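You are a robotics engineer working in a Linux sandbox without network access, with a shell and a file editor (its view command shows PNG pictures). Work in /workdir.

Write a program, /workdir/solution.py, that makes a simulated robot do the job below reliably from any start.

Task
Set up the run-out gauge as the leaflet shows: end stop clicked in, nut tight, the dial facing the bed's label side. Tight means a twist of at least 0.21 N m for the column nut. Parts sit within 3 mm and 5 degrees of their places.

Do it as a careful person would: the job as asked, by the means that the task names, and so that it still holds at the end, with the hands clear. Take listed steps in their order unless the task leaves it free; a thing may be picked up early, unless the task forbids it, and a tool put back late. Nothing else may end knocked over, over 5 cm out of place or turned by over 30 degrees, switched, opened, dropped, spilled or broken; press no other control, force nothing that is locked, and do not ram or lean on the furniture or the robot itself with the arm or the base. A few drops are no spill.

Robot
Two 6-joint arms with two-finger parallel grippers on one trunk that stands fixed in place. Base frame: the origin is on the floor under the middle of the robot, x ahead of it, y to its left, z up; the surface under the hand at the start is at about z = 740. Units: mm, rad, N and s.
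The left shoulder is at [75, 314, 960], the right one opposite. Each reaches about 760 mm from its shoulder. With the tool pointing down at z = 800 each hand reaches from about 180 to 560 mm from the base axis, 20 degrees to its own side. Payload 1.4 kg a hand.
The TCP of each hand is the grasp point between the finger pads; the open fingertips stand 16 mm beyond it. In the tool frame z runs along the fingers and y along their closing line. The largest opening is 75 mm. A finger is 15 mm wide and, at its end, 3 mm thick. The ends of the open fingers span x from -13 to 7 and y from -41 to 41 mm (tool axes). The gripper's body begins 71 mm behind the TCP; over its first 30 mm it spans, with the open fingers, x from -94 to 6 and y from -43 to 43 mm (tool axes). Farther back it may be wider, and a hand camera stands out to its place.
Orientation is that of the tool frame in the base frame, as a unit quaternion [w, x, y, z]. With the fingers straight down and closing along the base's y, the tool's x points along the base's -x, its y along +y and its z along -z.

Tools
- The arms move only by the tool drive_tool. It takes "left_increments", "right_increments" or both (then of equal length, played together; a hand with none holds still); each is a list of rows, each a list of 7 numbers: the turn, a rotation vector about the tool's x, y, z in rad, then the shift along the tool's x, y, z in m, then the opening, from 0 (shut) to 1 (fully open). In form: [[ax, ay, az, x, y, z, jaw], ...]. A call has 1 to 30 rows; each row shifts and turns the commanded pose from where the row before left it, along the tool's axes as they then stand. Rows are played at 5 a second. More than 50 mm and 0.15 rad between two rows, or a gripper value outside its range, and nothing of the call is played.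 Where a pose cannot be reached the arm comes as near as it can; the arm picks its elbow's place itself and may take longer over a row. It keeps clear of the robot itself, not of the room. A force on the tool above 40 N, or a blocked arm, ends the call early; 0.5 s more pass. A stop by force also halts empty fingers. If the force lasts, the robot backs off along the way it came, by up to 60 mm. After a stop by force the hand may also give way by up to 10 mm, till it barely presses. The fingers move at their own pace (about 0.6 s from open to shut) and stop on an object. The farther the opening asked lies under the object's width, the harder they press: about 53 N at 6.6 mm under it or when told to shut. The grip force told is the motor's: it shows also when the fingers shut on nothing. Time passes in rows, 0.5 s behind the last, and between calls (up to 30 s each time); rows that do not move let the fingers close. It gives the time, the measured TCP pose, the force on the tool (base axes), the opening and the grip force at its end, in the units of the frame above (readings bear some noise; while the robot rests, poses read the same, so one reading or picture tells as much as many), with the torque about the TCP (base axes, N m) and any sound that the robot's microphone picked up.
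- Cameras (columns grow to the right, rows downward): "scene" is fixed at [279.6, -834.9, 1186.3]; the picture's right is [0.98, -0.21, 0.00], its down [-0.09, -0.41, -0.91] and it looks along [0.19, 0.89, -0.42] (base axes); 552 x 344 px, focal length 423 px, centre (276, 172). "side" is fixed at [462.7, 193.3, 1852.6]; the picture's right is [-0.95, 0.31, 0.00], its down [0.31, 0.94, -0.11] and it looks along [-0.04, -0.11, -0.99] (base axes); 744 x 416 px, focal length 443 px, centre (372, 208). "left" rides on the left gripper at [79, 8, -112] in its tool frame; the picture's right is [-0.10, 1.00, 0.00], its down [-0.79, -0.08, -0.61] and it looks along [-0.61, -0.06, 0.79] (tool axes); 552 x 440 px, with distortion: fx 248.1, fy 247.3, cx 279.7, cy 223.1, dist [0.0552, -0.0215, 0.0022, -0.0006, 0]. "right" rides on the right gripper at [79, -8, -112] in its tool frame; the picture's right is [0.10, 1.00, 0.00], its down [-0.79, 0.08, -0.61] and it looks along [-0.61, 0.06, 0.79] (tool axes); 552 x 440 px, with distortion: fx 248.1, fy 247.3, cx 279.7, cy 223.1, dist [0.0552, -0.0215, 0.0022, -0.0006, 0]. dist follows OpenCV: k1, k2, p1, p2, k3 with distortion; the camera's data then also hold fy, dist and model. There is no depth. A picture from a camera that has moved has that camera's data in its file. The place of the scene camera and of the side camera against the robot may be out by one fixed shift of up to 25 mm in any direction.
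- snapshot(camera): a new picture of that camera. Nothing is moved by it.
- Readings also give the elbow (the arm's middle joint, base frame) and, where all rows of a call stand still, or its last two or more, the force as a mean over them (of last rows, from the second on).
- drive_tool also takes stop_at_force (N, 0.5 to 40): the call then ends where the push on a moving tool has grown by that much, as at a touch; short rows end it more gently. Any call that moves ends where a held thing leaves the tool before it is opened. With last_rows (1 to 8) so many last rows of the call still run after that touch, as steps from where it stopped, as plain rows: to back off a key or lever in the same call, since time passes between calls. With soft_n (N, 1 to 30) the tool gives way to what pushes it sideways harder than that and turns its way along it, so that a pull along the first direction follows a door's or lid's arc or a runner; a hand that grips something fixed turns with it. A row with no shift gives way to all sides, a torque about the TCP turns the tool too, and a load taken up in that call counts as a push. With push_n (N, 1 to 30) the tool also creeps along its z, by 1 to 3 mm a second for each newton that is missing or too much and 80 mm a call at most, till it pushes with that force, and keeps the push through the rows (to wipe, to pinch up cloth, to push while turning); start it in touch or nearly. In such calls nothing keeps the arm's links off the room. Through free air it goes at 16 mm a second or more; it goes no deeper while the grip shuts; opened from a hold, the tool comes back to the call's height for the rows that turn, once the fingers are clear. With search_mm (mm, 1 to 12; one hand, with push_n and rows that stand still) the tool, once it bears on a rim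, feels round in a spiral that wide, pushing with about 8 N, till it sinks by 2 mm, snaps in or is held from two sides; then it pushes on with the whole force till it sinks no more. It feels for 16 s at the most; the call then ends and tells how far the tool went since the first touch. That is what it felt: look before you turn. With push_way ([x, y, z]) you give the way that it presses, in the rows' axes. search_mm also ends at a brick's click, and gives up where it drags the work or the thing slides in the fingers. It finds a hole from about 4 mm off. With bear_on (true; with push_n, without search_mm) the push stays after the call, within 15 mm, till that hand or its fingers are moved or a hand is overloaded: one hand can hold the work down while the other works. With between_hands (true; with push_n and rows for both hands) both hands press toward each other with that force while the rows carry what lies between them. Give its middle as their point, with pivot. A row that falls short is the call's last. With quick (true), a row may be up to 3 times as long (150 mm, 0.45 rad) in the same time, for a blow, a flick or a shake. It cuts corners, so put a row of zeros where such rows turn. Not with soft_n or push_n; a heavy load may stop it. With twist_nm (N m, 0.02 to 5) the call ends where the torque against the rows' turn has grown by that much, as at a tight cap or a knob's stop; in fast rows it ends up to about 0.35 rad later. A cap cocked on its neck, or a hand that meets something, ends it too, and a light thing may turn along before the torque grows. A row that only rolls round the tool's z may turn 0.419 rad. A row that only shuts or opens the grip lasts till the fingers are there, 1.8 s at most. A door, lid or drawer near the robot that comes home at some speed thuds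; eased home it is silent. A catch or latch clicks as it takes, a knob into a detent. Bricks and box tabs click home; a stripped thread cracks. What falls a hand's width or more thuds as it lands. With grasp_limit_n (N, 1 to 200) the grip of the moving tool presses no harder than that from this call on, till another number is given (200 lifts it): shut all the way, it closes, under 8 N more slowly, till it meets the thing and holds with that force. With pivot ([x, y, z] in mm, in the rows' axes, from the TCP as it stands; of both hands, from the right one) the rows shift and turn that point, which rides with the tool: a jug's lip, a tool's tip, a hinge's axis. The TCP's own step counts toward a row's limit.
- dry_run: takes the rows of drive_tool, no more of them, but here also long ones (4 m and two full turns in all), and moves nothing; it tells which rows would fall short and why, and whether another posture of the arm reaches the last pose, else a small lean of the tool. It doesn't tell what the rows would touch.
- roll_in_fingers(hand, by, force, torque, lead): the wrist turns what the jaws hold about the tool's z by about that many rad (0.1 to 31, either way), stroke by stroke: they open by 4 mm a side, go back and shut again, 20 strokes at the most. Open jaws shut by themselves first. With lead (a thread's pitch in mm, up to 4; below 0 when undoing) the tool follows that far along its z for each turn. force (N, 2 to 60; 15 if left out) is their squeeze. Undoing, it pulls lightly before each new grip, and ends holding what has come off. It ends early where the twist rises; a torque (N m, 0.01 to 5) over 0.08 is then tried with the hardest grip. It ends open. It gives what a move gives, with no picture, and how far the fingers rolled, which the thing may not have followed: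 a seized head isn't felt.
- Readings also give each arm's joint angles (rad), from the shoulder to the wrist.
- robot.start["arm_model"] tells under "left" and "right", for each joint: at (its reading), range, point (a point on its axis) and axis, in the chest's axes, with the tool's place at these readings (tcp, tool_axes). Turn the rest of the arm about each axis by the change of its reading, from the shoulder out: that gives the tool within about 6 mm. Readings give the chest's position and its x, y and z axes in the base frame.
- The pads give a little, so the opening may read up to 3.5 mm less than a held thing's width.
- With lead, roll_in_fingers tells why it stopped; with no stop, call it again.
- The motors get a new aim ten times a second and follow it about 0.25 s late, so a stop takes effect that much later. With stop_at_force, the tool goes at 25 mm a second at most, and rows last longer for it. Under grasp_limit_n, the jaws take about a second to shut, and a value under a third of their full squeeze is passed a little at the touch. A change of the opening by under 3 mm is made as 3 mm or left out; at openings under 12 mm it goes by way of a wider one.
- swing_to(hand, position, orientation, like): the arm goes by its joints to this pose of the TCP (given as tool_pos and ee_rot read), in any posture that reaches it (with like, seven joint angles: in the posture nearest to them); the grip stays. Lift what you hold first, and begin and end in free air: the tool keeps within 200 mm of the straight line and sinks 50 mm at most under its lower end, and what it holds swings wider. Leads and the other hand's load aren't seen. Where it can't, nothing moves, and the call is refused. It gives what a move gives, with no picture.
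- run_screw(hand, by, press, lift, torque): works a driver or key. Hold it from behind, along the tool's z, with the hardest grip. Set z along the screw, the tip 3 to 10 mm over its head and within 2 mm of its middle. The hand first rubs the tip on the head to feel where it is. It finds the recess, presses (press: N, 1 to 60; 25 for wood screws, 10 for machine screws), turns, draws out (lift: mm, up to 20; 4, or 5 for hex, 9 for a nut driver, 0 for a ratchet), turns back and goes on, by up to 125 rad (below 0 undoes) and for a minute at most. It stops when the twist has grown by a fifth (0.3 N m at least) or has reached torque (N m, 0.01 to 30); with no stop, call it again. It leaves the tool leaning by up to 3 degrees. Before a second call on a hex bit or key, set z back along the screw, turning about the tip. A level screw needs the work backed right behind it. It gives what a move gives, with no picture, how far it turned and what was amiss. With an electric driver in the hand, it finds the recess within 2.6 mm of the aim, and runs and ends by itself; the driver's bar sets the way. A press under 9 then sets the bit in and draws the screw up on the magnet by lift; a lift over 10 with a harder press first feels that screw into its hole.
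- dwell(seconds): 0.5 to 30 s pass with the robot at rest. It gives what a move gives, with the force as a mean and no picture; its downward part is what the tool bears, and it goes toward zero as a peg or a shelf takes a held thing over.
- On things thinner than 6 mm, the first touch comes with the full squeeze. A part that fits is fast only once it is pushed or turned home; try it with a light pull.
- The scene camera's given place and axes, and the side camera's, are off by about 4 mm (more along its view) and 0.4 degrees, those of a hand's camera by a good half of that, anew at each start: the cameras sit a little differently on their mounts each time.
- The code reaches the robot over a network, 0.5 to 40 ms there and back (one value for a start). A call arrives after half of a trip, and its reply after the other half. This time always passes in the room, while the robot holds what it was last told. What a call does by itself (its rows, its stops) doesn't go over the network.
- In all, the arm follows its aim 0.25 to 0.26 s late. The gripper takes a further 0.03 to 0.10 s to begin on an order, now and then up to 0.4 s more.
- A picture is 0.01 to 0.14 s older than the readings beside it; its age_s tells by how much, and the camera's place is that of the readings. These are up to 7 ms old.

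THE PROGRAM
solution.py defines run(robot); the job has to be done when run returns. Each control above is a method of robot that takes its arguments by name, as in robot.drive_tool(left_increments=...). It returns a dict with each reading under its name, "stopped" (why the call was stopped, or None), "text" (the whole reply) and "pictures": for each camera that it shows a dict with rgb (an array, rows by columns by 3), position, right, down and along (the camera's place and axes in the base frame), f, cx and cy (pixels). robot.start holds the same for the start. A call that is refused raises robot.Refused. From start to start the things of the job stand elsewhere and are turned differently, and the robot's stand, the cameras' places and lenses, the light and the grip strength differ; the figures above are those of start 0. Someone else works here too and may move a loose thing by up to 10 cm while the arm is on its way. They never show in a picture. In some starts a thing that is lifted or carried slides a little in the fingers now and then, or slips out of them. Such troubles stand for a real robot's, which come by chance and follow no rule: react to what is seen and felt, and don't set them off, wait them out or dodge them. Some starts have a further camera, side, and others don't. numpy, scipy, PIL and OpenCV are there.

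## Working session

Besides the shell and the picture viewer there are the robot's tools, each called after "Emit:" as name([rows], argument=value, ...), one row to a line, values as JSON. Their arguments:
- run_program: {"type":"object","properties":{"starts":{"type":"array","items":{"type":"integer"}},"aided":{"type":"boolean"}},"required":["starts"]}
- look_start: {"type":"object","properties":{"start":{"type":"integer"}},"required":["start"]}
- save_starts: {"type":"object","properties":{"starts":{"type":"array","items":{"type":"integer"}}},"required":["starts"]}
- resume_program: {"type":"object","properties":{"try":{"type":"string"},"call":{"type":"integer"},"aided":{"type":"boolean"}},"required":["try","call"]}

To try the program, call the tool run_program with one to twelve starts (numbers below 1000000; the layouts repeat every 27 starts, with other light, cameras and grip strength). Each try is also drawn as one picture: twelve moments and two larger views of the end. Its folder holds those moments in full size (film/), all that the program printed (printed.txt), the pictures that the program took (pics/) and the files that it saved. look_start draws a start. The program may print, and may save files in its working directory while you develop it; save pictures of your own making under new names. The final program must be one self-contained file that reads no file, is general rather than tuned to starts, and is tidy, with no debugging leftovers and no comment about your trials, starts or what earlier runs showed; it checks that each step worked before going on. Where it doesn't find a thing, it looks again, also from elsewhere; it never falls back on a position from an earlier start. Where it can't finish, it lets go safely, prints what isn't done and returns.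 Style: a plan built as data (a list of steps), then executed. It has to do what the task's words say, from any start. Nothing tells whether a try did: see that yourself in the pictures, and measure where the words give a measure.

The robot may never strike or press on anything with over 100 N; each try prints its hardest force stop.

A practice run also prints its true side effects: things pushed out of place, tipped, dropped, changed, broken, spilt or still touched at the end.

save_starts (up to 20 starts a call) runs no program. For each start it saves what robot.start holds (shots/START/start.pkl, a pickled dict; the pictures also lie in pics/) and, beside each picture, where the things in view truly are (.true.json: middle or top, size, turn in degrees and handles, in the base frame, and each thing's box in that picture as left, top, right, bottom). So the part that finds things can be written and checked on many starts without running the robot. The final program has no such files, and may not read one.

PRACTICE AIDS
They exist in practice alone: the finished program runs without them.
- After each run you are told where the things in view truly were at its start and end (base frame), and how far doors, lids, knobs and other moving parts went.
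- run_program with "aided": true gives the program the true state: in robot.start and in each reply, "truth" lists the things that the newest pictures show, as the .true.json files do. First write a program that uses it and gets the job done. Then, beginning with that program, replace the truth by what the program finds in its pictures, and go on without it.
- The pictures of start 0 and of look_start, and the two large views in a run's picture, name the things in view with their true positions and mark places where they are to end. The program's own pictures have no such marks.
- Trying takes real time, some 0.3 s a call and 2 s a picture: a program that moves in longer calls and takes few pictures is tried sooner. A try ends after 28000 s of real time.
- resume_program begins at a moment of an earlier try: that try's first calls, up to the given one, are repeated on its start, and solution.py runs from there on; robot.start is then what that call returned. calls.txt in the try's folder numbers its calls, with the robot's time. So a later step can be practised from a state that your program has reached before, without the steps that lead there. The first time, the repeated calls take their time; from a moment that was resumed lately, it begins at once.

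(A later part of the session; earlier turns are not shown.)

View /workdir/v/t.png

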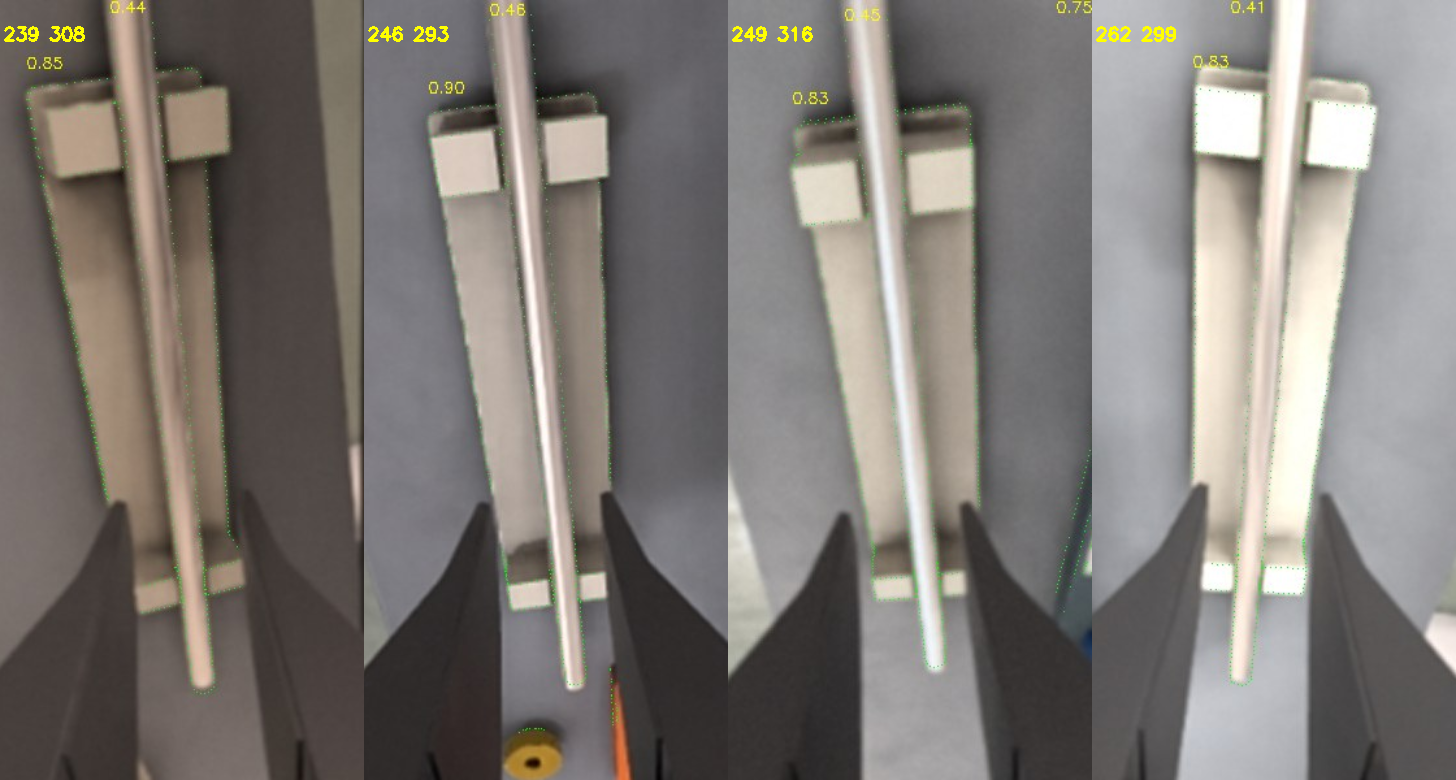

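```bash
cd /workdir && md5sum solution.py /tmp/final_034.py && wc -l src/* && diff -rq src /tmp/src_038
```

```text
4937677ffb9d3569e9b3556f51a4d06c  solution.py
4937677ffb9d3569e9b3556f51a4d06c  /tmp/final_034.py
   161 src/a_geom.py
   357 src/b_shape.py
   188 src/c_vision.py
   562 src/d_cell.py
   421 src/e_plan.py
   104 src/e_search.py
    85 src/f_move.py
   571 src/g_job.py
  2449 total
```

```bash
cd /workdir && cat src/d_cell.py
```

```text
# ------------------------------------------------------------------------------- what is known, and how well

class Filter:
    """A Kalman filter over the errors of its members: arms, cameras and things."""

    def __init__(self):
        self.members, self.cov = [], np.zeros((0, 0))

    def join(self, member, cov):
        size = len(self.cov)
        self.cov = np.pad(self.cov, (0, len(cov)))
        self.cov[size:, size:] = cov
        self.members.append(member)
        return slice(size, len(self.cov))

    def link(self, frame, base):
        """The pose of a frame in a base frame (None for the room), and how it moves with the errors."""
        motion = frame.motion() - (base.motion() if base else 0)
        return (inverse(base.pose) if base else HERE) @ frame.pose, adjoint(inverse(frame.pose)) @ motion

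    def doubt(self, frame, base):
        A = self.link(frame, base)[1]
        return A @ self.cov @ A.T

    def learn(self, frame, base, measured, weight, pull=np.zeros(6)):
        """Takes in evidence on the pose of a frame in a base frame."""
        total = np.zeros(len(self.cov))
        for _ in range(3):
            M, A = self.link(frame, base)
            PA = self.cov @ A.T
            gain = PA @ np.linalg.inv(np.eye(6) + weight @ A @ PA)
            step = gain @ (pull + weight @ (to_vector(inverse(M) @ measured) + A @ total)) - total
            total += step
            for member in self.members:
                member.correct(step[member.slot])
            if np.abs(A @ step * [1, 1, 1, 200, 200, 200]).max() < 1:
                break
        self.cov -= gain @ weight @ PA.T
        self.cov = (self.cov + self.cov.T) / 2


class Frame:
    """Something with an uncertain pose on a parent: a frame, an arm's tool, or None for the room."""

    def __init__(self, belief, parent, local, cov):
        self.belief, self.parent, self.local = belief, parent, local
        self.slot = belief.join(self, cov)

    @property
    def pose(self):
        return self.parent.pose @ self.local if self.parent else self.local

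    def motion(self):
        J = self.parent.motion() if self.parent else np.zeros((6, len(self.belief.cov)))
        J[:, self.slot] += adjoint(self.pose)
        return J

    def correct(self, step):
        self.local = self.local @ from_vector(step)

    def loosen(self, cov):
        self.belief.cov[self.slot, self.slot] += cov

    def attach(self, parent):
        """Changes the parent and keeps the pose."""
        self.local, A = self.belief.link(self, parent)
        self.parent, cov = parent, self.belief.cov
        cov[self.slot] = A @ cov
        cov[:, self.slot] = cov @ A.T

    def move(self, M):
        """Moves the frame by M, given in its own axes."""
        A, cov = adjoint(inverse(M)), self.belief.cov
        self.local = self.local @ M
        cov[self.slot] = A @ cov[self.slot]
        cov[:, self.slot] = cov[:, self.slot] @ A.T

    def put(self, parent, local, cov):
        """Forgets what was known of the pose."""
        self.parent, self.local = parent, local
        self.belief.cov[self.slot] = self.belief.cov[:, self.slot] = 0
        self.loosen(cov)


class Thing(Frame):
    def __init__(self, belief, kind, parent=None, local=HERE, cov=np.zeros((6, 6))):
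        super().__init__(belief, parent, local, cov)
        self.kind, self.shape = kind, kind.shape
        self.matters = np.r_[np.ones(5), not kind.round]   # nothing tells a round thing's spin
        self.lost, self.stored = parent is None, parent is not None
        self.fell = self.fitted = self.nudged = False
        self.score, self.hints = 0, []   # its best fit so far, and places where it may have been glimpsed

    @property
    def known(self):
        return not self.lost and (not isinstance(self.parent, Thing) or self.parent.known)

    @property
    def middle(self):
        return self.kind.middle(self.pose)

    @property
    def free(self):
        return not (self.fitted or self.stored)

    @property
    def root(self):
        return self.parent.root if isinstance(self.parent, Thing) else self

    def loosen(self, cov):
        super().loosen(cov * np.outer(self.matters, self.matters))

    def lose(self, fell=False):
        spot = np.r_[self.middle[:2], TABLE]
        self.hints = [(9, spot)] + [(0, spot + 120 * way) for way in (-X, X, -Y, Y)]
        self.put(None, self.pose, 0)
        self.lost, self.fell, self.fitted, self.stored, self.score = True, self.fell or fell, False, False, 0

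    def lay(self, near, rest):
        """Sets the thing level on the table near a pose, the same way up as rest."""
        lean = near[:3, :3] @ rest[:3, :3].T
        level = pose(p=[*near[:2, 3], rest[2, 3]]) @ turn(Z, np.arctan2(lean[1, 0], lean[0, 0])) @ pose(rest[:3, :3])
        self.put(None, level, self.cov_in_room(0, 0, .15, .1, .1, 0, at=level))

    def slack(self):
        """The covariance of a small mishap: a slide in the fingers, a nudge, or a part that is not home."""
        if isinstance(self.parent, Arm):
            return self.parent.cov_of_held(4, .1, 4, .5, 10, .5)
        return self.cov_in_room(2, 2, 4, 4, 4, 5) if self.parent else self.cov_in_room(7, 7, 0, 0, 0, 6)

    def cov_in_room(self, *sd, at=None):
        """A covariance given along the room's axes, about the thing's middle, in the thing's frame."""
        A = adjoint(pose((self.pose if at is None else at)[:3, :3].T, self.shape.centre))
        return A @ spread(*sd) @ A.T


class Arm:
    """An arm: its readings, the errors between them and its true pose, and its commands."""
    OFFSET, SAG, LASH, DRIFT, FOOT = (slice(6 * k, 6 * k + 6) for k in range(5))
    ERRORS = np.r_[np.zeros(6), np.array([0, .04, .05, .3, .4, 0, -.1, -.02, 0, 0, -.06, -.06]) * DEG, np.zeros(12)]
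    DRIFT_SD = np.array([.08, .06, .06, .14, .14, .16]) * DEG
    ERROR_SD = np.r_[np.array([1.2, 1, 1, 2.5, 3, 3.5, 0, .05, .05, .3, .4, .4, .08, .04, .04, .08, .08, .08]) * DEG,
                     DRIFT_SD, 11, 11, 6, .7 * DEG, DEG, 0]
    FRICTION = np.array([.17, .41, .29, .2, .22, .22]) * DEG
    STIFFNESS = np.array([70, 65, 70, 11, 9, 10]) * 1000.   # N mm a rad

    def __init__(self, cell, name, side):
        self.cell, self.name, self.side = cell, name, side
        self.held, self.width = None, 0   # the thing in the fingers and its width between them
        self.grip = HERE                  # its pose in the tool frame when it was taken
        self.failed = []                  # tool poses from which the present step has gone wrong
        start = cell.robot.start
        self.foot = shift(*start['arm_model'][name]['point'][0][:2]) @ pose(p=start['chest position'])
        self.errors, self.lash, self.angles, self.jaw = self.ERRORS.copy(), np.zeros(6), None, 1.
        self.slot = cell.belief.join(self, np.diag(self.ERROR_SD ** 2))
        self.read(start)
        self.aim, self.trials = self.angles, 5   # the standing command, and over how many moves it is averaged
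        picture = start['pictures'][name]
        U, _, V = np.linalg.svd(np.transpose([picture['right'], picture['down'], picture['along']]))
        mount = inverse(self.foot @ link_frames(side, self.angles)[-1]) @ pose(U @ V, picture['position'])
        self.camera = Frame(cell.belief, self, mount, spread(2, 2.2, 3, .3, .3, .3))
        self.table_colour = None

    def read(self, reply):
        """Takes the readings of a reply; the small errors are drawn anew as the joints move."""
        tool = link_frames(self.side, np.delete(reply[f'{self.name}_joint angles'], 2))[-1]
        tool[:3, 3] = reply[f'{self.name}_tool_pos'] - self.foot[:3, 3]
        angles = solve_joints(self.side, tool)
        moved = np.zeros(6) if self.angles is None else angles - self.angles
        if np.abs(moved).max() > .003:
            self.lash = np.clip(self.lash + moved / (.12 * DEG), -1, 1)
            kept = .97 * np.exp(-np.abs(moved).sum() / 1.5)
            drift, cov = np.arange(self.slot.start, self.slot.stop)[self.DRIFT], self.cell.belief.cov
            self.errors[self.DRIFT] *= kept
            cov[drift] *= kept
            cov[:, drift] *= kept
            cov[drift, drift] += (1 - kept ** 2) * self.DRIFT_SD ** 2
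        self.angles, self.torques = angles, gravity_torques(self.side, angles)
        self.reply, self.opening = reply, reply[f'{self.name}_grip_width']
        self.correct(0)

    def correct(self, step):
        self.errors += step
        self.base = self.foot @ from_vector(self.errors[self.FOOT])
        self.joints = self.angles + self.joint_errors(self.torques)
        self.frames = self.frames_at(self.joints)
        self.pose = self.frames[-1]

    @property
    def load(self):
        return self.held.kind.weight if self.held else 0

    def frames_at(self, joints):
        return [self.base @ F for F in link_frames(self.side, joints)]

    def joint_errors(self, torques):
        e = self.errors
        return e[self.OFFSET] + e[self.SAG] * torques + e[self.LASH] * self.lash + e[self.DRIFT]

    def motion(self):
        J, axes = np.zeros((6, len(self.cell.belief.cov))), joint_axes(self.side, self.frames)
        J[:, self.slot] = np.hstack([axes, axes * self.torques, axes * self.lash, axes, adjoint(self.base)])
        return J

    def solve(self, tools):
        return solve_joints(self.side, inverse(self.base) @ tools)

    def strain(self, tools, margin=.08):
        """A cost of tool poses that grows toward the joints' limits and near failed ones; infinite out of reach."""
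        angles = self.solve(tools) - self.errors[self.OFFSET]
        room = np.minimum(angles - JOINT_LOW, JOINT_HIGH - angles)
        stretched = (.22 / np.maximum(angles[..., 2] - JOINT_LOW[2], .01)) ** 2
        shunned = sum(2 * np.exp(-(((tools - M) / [.6, .6, .6, 70]) ** 2).sum((-2, -1))) for M in self.failed)
        return np.where(room.min(-1) > margin, (.05 / np.maximum(room, .01)).sum(-1) + stretched + shunned, np.inf)

    def solids(self, joints=None):
        """The arm's shapes with their poses, now or at other joint angles."""
        frames = self.frames if joints is None else self.frames_at(joints)
        return hand_solids(frames[-1], self.opening) + [(shape, frames[k]) for k, shape in LINKS.items()]

    def as_read(self, path):
        """What the motors read along a path of true joint angles."""
        return np.array([joints - self.joint_errors(gravity_torques(self.side, joints)) for joints in path])

    def may_follow(self, path):
        """Asks the robot, which keeps well clear of itself, whether it would let the arm go along a path."""
        some = np.unique(np.linspace(0, len(path) - 1, 30).round().astype(int))
        rows = [[*row, self.jaw] for row in self.rows_through(np.r_[[self.aim], self.as_read(path[some])])]
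        with suppress(self.cell.robot.Refused):
            return 'would meet' not in self.cell.robot.dry_run(**{f'{self.name}_increments': rows})['text']
        return True

    def follow(self, path, free=True, **options):
        """Plays true joint angles, one set a row, with each command led by the joint's friction and load."""
        wanted = self.as_read(path)
        allowed = np.clip(wanted, JOINT_LOW, JOINT_HIGH)
        if max(map(apart, *link_frames(self.side, np.array([wanted, allowed]))[-1]))[0] > 12:
            raise Trouble(f'the {self.name} arm does not reach so far')
        lead, last, rows = self.aim - self.angles - self.load * self.give(self.angles), self.angles, []
        for angles in allowed:
            lead, last = np.clip(lead + 8 * (angles - last), -self.FRICTION, self.FRICTION), angles
            rows += self.rows_to(angles + lead + self.load * self.give(angles))
        reply = self.play(rows, **options)
        if free and not reply['stopped']:
            distance, angle = apart(*link_frames(self.side, np.array([last, self.angles]))[-1])
            miss = max(distance, 130 * angle)
            note('miss', self.name, distance, angle / DEG) if miss > 4 else 0
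            if miss > 15:
                self.reset()
                raise Trouble(f'the {self.name} hand has not got to where it was sent')
            self.trials = 2 if miss > 7 else min(self.trials + 1, 12)
            self.aim = self.aim + (self.angles - last) / self.trials
        return reply

    def reset(self):
        """Commands the very pose that is read, since rows only add to the standing command."""
        readings = (self.reply[f'{self.name}_{key}'] for key in ('tool_pos', 'ee_rot', 'joint angles'))
        position, orientation, like = ([*map(float, values)] for values in readings)
        self.aim, self.trials = self.angles, 2
        with suppress(self.cell.robot.Refused):
            self.read(self.cell.robot.swing_to(hand=self.name, position=position, orientation=orientation, like=like))

    def rows_through(self, path):
        tools = link_frames(self.side, path)[-1]
        return [[*map(float, np.r_[x[3:], x[:3] / 1000])] for x in map(to_vector, inverse(tools[:-1]) @ tools[1:])]

    def rows_to(self, aim, step=45):
        """Rows that take the command on to the given joint angles."""
        distance, angle = apart(*link_frames(self.side, np.array([self.aim, aim]))[-1])
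        path, self.aim = np.linspace(self.aim, aim, int(max(distance / step, angle / .143)) + 2), aim
        return self.rows_through(path)

    def play(self, rows, **options):
        for first in range(0, len(rows), 30):
            chunk = [[*map(float, row), self.jaw] for row in rows[first:first + 30]]
            try:
                reply = self.cell.robot.drive_tool(**{f'{self.name}_increments': chunk}, **options)
            except self.cell.robot.Refused as refusal:
                self.aim = self.angles
                raise Trouble(f'a move was refused ({refusal})') from refusal
            self.cell.sounds += str(reply.get('heard') or '')
            for arm in self.cell.arms:
                arm.read(reply)
            if reply['stopped'] or 'out of reach' in reply['text']:
                self.aim, self.trials = self.angles, 3
                break
        for arm in self.cell.arms:
            if arm.held and arm.opening < arm.width - 5:
                thing, arm.held = arm.held, None
                thing.lose(fell=True)
                raise Trouble(f'the {thing.kind.name} has slipped out of the fingers')
        return reply

    def give(self, joints):
        """How far the joints give way to a newton from below on the fingertips."""
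        frames = link_frames(self.side, joints)
        return np.r_[Z, np.cross((frames[-1] @ [*TIP, 1])[:3], Z)] @ joint_axes(self.side, frames) / self.STIFFNESS

    def press(self, force=0):
        """Bears down with the fingertips; with no force the arm relaxes where it is."""
        return self.play(self.rows_to(self.angles - force * self.give(self.angles), 9) + [np.zeros(6)])

    def pinches(self, shape, M):
        """Whether both fingers would touch a shape at a pose."""
< truncated lines 306-314 >
...f set_opening(self, opening, **options):
        self.jaw = float(np.clip(opening / FULL_OPENING, 0, 1))
        return self.play([np.zeros(6)] * 2, **options)


def hand_solids(tool, opening):
    fingers = [(finger, tool @ shift(y=side * opening / 2)) for side, finger in FINGERS.items()]
    return fingers + [(PALM, tool), (CAMERA, tool)]


ZONE = np.array([[140, -540], [800, 640]])    # the part of the table that the arms can reach
HIGH = 130                                    # the hands keep this high over the table till all is found
GONE, SEEN, FOUND, SURE = .33, .48, .57, .8   # shares of a thing's edges that a picture bears out


class Cell:
    """The robot, the things, and the pictures that tie them together."""

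    def __init__(self, robot):
        self.robot, self.belief, self.rng = robot, Filter(), np.random.default_rng(0)
        self.arms, self.things, self.sounds = [], [], ''
        self.floor, self.attempt = HIGH, None   # the latter: the arm that travelled last, and where to
        self.occupied = np.zeros((0, 2))
        self.field = self.fence = ConvexHull(box((-100, 470), (-470, 560))).equations
        for name, side in (('left', -1), ('right', 1)):
            self.arms.append(Arm(self, name, side))
        anchor = self.arms[1].slot.start + np.r_[0, Arm.FOOT][:3]   # the room is reckoned from the right arm's foot
        self.belief.cov[anchor, anchor] = 0

    def add(self, kind, *where):
        self.things.append(Thing(self.belief, kind, *where))
        return self.things[-1]

    def fence_in(self):
        """Notes the patch of table that the things stand on; beyond it stands what is not part of the job."""
        corners = [apply(t.pose, np.vstack(t.shape.corners))[:, :2] for t in self.things if t.known]
        hull = ConvexHull(np.vstack([self.occupied, *corners]))
        self.occupied, self.field = hull.points[hull.vertices], hull.equations
        self.fence = ConvexHull(np.r_[self.occupied, box((-100, 230), (-470, 560))]).equations
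        self.floor = 0

    def other(self, arm):
        return self.arms[arm is self.arms[0]]

    def blockers(self, camera, arm, but):
        """What may hide things from an arm's camera at the given pose."""
        solids = [(t.shape, t.pose, -.3) for t in self.things if t.known and t is not but]
        solids += [(shape, M, .8) for shape, M in hand_solids(camera @ inverse(arm.camera.local), arm.opening)[:3]]
        solids += [(shape, M, 1.5) for shape, M in self.other(arm).solids()]
        back = inverse(camera)
        return [(shape, back @ M, grow) for shape, M, grow in solids]

    def snapshot(self, arm):
        return View(self.robot.snapshot(camera=arm.name)['pictures'][arm.name])

    def take_in(self, arm, frame, shape, result, offset=HERE):
        """Gives a fit to the filter, less the certainty that blur and shading do not allow."""
        eye = inverse(result.pose)[:3, 3]
        far = np.linalg.norm(eye - shape.centre)
        sight = (eye - shape.centre) / far
        blur = .05 + far / 1800
        floor = np.diag([blur ** 2] * 3 + [(.001 + blur / shape.radius) ** 2] * 3)
        floor[:3, :3] += np.outer(sight, sight) * (far * blur / shape.radius) ** 2
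        if shape is BAR.shape:   # the width of a thin, shiny rod says little about how far its ends are
            dip = np.r_[0, 0, 0, np.cross(sight, Z) / 4]
            floor += np.outer(dip, dip) + np.pad(np.outer(sight, sight), (0, 3)) * (far / 8) ** 2
        A, hidden = adjoint(pose(p=shape.centre)), hidden_turn(shape, result.pose)
        floor = A @ floor @ A.T + np.outer(hidden, hidden)
        soften = adjoint(inverse(offset)).T @ np.linalg.inv(np.eye(6) + result.weight @ floor)
        self.belief.learn(frame, arm.camera, result.pose @ inverse(offset),
                          soften @ result.weight @ adjoint(inverse(offset)), soften @ result.pull)

    def check_mount(self, arm, view):
        """Fits the fingers' outlines, which tells how the camera sits on the hand."""
        for finger, offset in 2 * hand_solids(HERE, arm.opening)[:2] if arm.opening > 20 and not arm.held else ():
            A = adjoint(inverse(offset))
            result = fit(view, finger, inverse(arm.camera.local) @ offset,
                         A @ self.belief.doubt(arm, arm.camera) @ A.T, [], self.rng)
            if result and result.found > .6:
                self.take_in(arm, arm, finger, result, offset)

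    def match(self, arm, view, thing, extra=0, moved=HERE):
        """Fits a thing near its believed pose, or as much further off as extra allows."""
        M, A = self.belief.link(thing, arm.camera)
        seen = np.eye(6) - np.outer(hidden_turn(thing.shape, M @ moved), np.r_[0, 0, 0, Y])
        cov = seen @ (A @ self.belief.cov @ A.T + extra) @ seen.T + spread(.15, .15, .15, .15, .15, .15)
        return fit(view, thing.shape, M @ moved, cov, self.blockers(arm.camera.pose, arm, thing), self.rng)

    def match_wider(self, arm, view, thing, result):
        """A better fit for a thing that may have had a small mishap, or else the given one."""
        wider = self.match(arm, view, thing, thing.slack())
        if (wider and wider.found > max(result.found + .1, FOUND) and wider.shown > .7 * result.shown
                and wider.surprise < 2.5 + 5 * (wider.found - result.found)):
            note('wider', thing.kind.name, result.found, wider.found, wider.surprise)
            thing.loosen(thing.slack())
            return wider
        return result

    def match_slid(self, arm, view, thing, result):
        """A better fit for a held thing wherever it can have slid to between the fingers, or else the given one."""
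        holder, least, best = thing.parent, max(result.found + .12, FOUND), None
        slides = combine(pose(p=PAD), shift((-10, 0, 10)), shift(z=(-4, 6, 16, 26)), turn(Y, np.arange(-2, 3) * .33))
        for local in slides @ pose(p=-PAD) @ holder.grip:
            A = adjoint(inverse(local) @ thing.local)
            trial = self.match(arm, view, thing, A @ thing.slack() @ A.T, inverse(thing.local) @ local)
            if trial and trial.shown > max(.6 * result.shown, .3):
                worth = trial.found - thing.kind.distance(holder.grip, local) / 600
                if worth > least and holder.pinches(thing.shape, arm.camera.pose @ trial.pose):
                    least, best = worth, arm.camera.pose @ trial.pose
        if best is not None:
            note('slid in the fingers', thing.kind.distance(thing.pose, best), result.found, least)
            thing.move(from_vector(to_vector(inverse(thing.pose) @ best) * thing.matters))
            result = self.match(arm, view, thing)
            thing.loosen(thing.slack() + spread(.5, .5, .5, 1, 1, 1))
        return result

    def observe(self, arm, view=None, last=(), within=380):
        """Updates all things that an arm's camera shows well; returns the fits by thing."""
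        view, fits, eye = view or self.snapshot(arm), {}, arm.camera.pose[:3, 3]
        far = {t: np.linalg.norm(t.middle - eye) for t in self.things if t.known}
        for thing in sorted(far, key=lambda t: (t in last, far[t] / t.shape.radius)):
            if thing in last or far[thing] < min(within, 14 * thing.shape.radius) + thing.shape.radius:
                result = self.match(arm, view, thing)
                if result and thing in last and thing.free and result.found < SURE:
                    result = self.match_wider(arm, view, thing, result)
                    telling = hidden_turn(thing.shape, result.pose)[4] < .5
                    if isinstance(thing.parent, Arm) and telling and result.found < FOUND + .05:
                        result = self.match_slid(arm, view, thing, result)
                fits[thing] = result
                if result and result.found > SEEN and (result.shown > .3 or thing in last):
                    self.take_in(arm, thing, thing.shape, result)
                    thing.score = max(thing.score, result.found * (result.shown > .7))
        return fits

    def table_grid(self, arm, view, step, height=0):
        """Points over the table that the view shows, and their pixels."""
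        x, y = np.meshgrid(*(np.arange(low, high, step) for low, high in ZONE.T))
        points = np.c_[x.ravel(), y.ravel(), np.full(x.size, TABLE + height)]
        Q = apply(inverse(arm.camera.pose), points)
        shown = view.shows(Q) & (np.linalg.norm(Q, axis=1) < 620)
        return points[shown], Q[shown]

    def learn_table_colour(self, arm, view):
        """Takes the commonest colour where the table should be, if it is a grey."""
        points, Q = self.table_grid(arm, view, 14)
        Q = Q[(points[:, 0] > 280) & unhidden(Q, self.blockers(arm.camera.pose, arm, None))]
        if len(Q) > 100:
            colours = view.read(cv2.blur(view.image, (3, 3)), view.project(Q)[None])[0]
            tones = np.log(colours + 4) @ np.array([[0, 1, 0], [4, -4, 0], [0, -4, 4]]).T
            alike = np.abs(tones[:, None] - tones[::4]).max(-1) < .15
            arm.table_colour = np.median(colours[alike[:, alike.sum(0).argmax()]], 0)

    def guesses(self, arm, view, thing, mask):
        """Poses of a thing on the table whose outline best covers the mask, best first."""
        shape, back, found = thing.shape, inverse(arm.camera.pose), []
        inside = shape.skin(shape.radius / 3)
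        inside = shape.centre + .9 * (inside[self.rng.permutation(len(inside))[:40]] - shape.centre)
        step = np.clip(shape.radius / 6, 3.5, 9)
        for rest in thing.kind.stands:
            body = apply(rest, np.vstack(shape.corners))
            middle = (body.min(0) + body.max(0)) / 2
            spots, Q = self.table_grid(arm, view, step, middle[2] - TABLE)
            if not len(Q):
                continue
            near = cv2.blur(mask, (9, 9))[tuple(view.project(Q).astype(int).T[::-1])] > .15
            spots = self.rng.permutation(spots[near])[:1500]
            if not len(spots):
                continue
            ring = outline(*np.ptp(body, axis=0)[:2] + 14, 7, shape.radius / 5)[0] + [0, 0, TABLE - middle[2]]
            yaws = spins(Z, 36 if shape.radius > 40 else 24) @ pose(p=-middle) @ rest
            for yaw in yaws:
                marks = np.r_[apply(yaw, inside), apply(yaw @ inverse(rest) @ pose(p=middle), ring)]
                values = view.read(mask, view.project(apply(back, spots)[:, None] + marks @ back[:3, :3].T))
                scores = values[:, :len(inside)].mean(1) - .7 * values[:, len(inside):].mean(1)
                found += [(scores[k], pose(p=spots[k]) @ yaw) for k in np.argsort(-scores)[:12]]
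        chosen = []
        for score, M in sorted(found, key=lambda entry: -entry[0]):
            if score < .3 or len(chosen) == 10:
                break
            if all(thing.kind.distance(M, N) > .35 * shape.radius for _, N in chosen):
                chosen.append((score, M))
        return chosen, step

    def find(self, arm, view, thing):
        """Looks for a thing all over the table in one view; where it is known, only a better match counts."""
        kind, back, best = thing.kind, inverse(arm.camera.pose), (0, None, None)
        mask, others = view.coloured(kind.colours, arm.table_colour), self.blockers(arm.camera.pose, arm, None)
        for shape, M, _ in others:
            view.erase(mask, shape, M)
        guesses, step = self.guesses(arm, view, thing, mask)
        for score, M in guesses:
            if thing.known and np.linalg.norm(kind.middle(M) - thing.middle) < kind.shape.radius:
                continue
            blockers = others + [(t.shape, back @ M @ t.local, -.3) for t in self.things if t.parent is thing]
            A = adjoint(inverse(M)) @ arm.camera.motion()
            cov = A @ self.belief.cov @ A.T + thing.cov_in_room(100, 100, .1, .1, .1, 6, at=M)
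            J = view.motion(back @ M, kind.shape.centre[None])[0]
            cov -= cov @ J.T @ np.linalg.solve(J @ cov @ J.T + np.eye(2) * (.7 * step) ** 2, J @ cov)
            result = fit(view, kind.shape, back @ M, cov, blockers, self.rng)
            if result:
                thing.hints.append((score + result.found, kind.middle(M)))
                if result.shown > .55 and self.colours_agree(arm, view, kind, result.pose, blockers):
                    best = max(best, (result.found + .3 * score, M, result), key=lambda entry: entry[0])
        _, M, result = best
        if result and result.found > max(FOUND, (thing.score + .05) * thing.known):
            thing.lay(arm.camera.pose @ result.pose, M)
            thing.loosen(thing.cov_in_room(100, 100, 0, 0, 0, 30))
            thing.lost, thing.score, thing.hints = False, result.found, []
            self.take_in(arm, thing, thing.shape, result)
            self.tell_from_twins(arm, view, thing)

    def tell_from_twins(self, arm, view, thing):
        """Turns a thing on the table to whichever of its look-alike poses fits the view best."""
        if not thing.kind.telltale:
            return
        M, blockers = inverse(arm.camera.pose) @ thing.pose, self.blockers(arm.camera.pose, arm, thing)
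        cov = thing.cov_in_room(1, 1, .3, .3, .3, 5)
        fits = [fit(view, thing.shape, M @ twin, cov, blockers, self.rng) for twin in thing.kind.twins]
        scores = [result.evidence(*thing.kind.telltale) if result else 0 for result in fits]
        if max(scores) > 1.3 * max(scores[0], 0) + 1:
            thing.move(thing.kind.twins[np.argmax(scores)])
            thing.loosen(thing.cov_in_room(3, 3, 0, 0, 0, 10))
            self.take_in(arm, thing, thing.shape, fits[np.argmax(scores)])

    def scan(self, arm, shaken=()):
        """Takes a picture, updates what is known, and looks in it for what is lost and may stand on the table."""
        view = self.snapshot(arm)
        self.check_mount(arm, view)
        for thing, result in self.observe(arm, view, shaken, 520).items():
            if thing in shaken and result and result.shown > .6 and result.found < GONE:
                thing.lose()
        self.learn_table_colour(arm, view)
        for thing in sorted(self.things, key=lambda t: not t.lost) if arm.table_colour is not None else ():
            if thing.parent is None and thing.score < SURE and not thing.fell:
                self.find(arm, view, thing)
        return view

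    @staticmethod
    def colours_agree(arm, view, kind, M, blockers):
        """Whether the marks that tell a thing's ends or faces apart have their colours, and some are in sight."""
        votes, eye = [], inverse(M)[:3, 3]
        for colour, points in kind.marks:
            points = np.array(points, float)
            Q = apply(M, points)
            Q = Q[view.shows(Q) & unhidden(Q, blockers) & ~kind.shape.hides(eye, points, 0)]
            if len(Q):
                votes.append(view.read(view.coloured([colour], arm.table_colour), view.project(Q)[None]).mean() > .3)
        return not kind.marks or (bool(votes) and all(votes))
```

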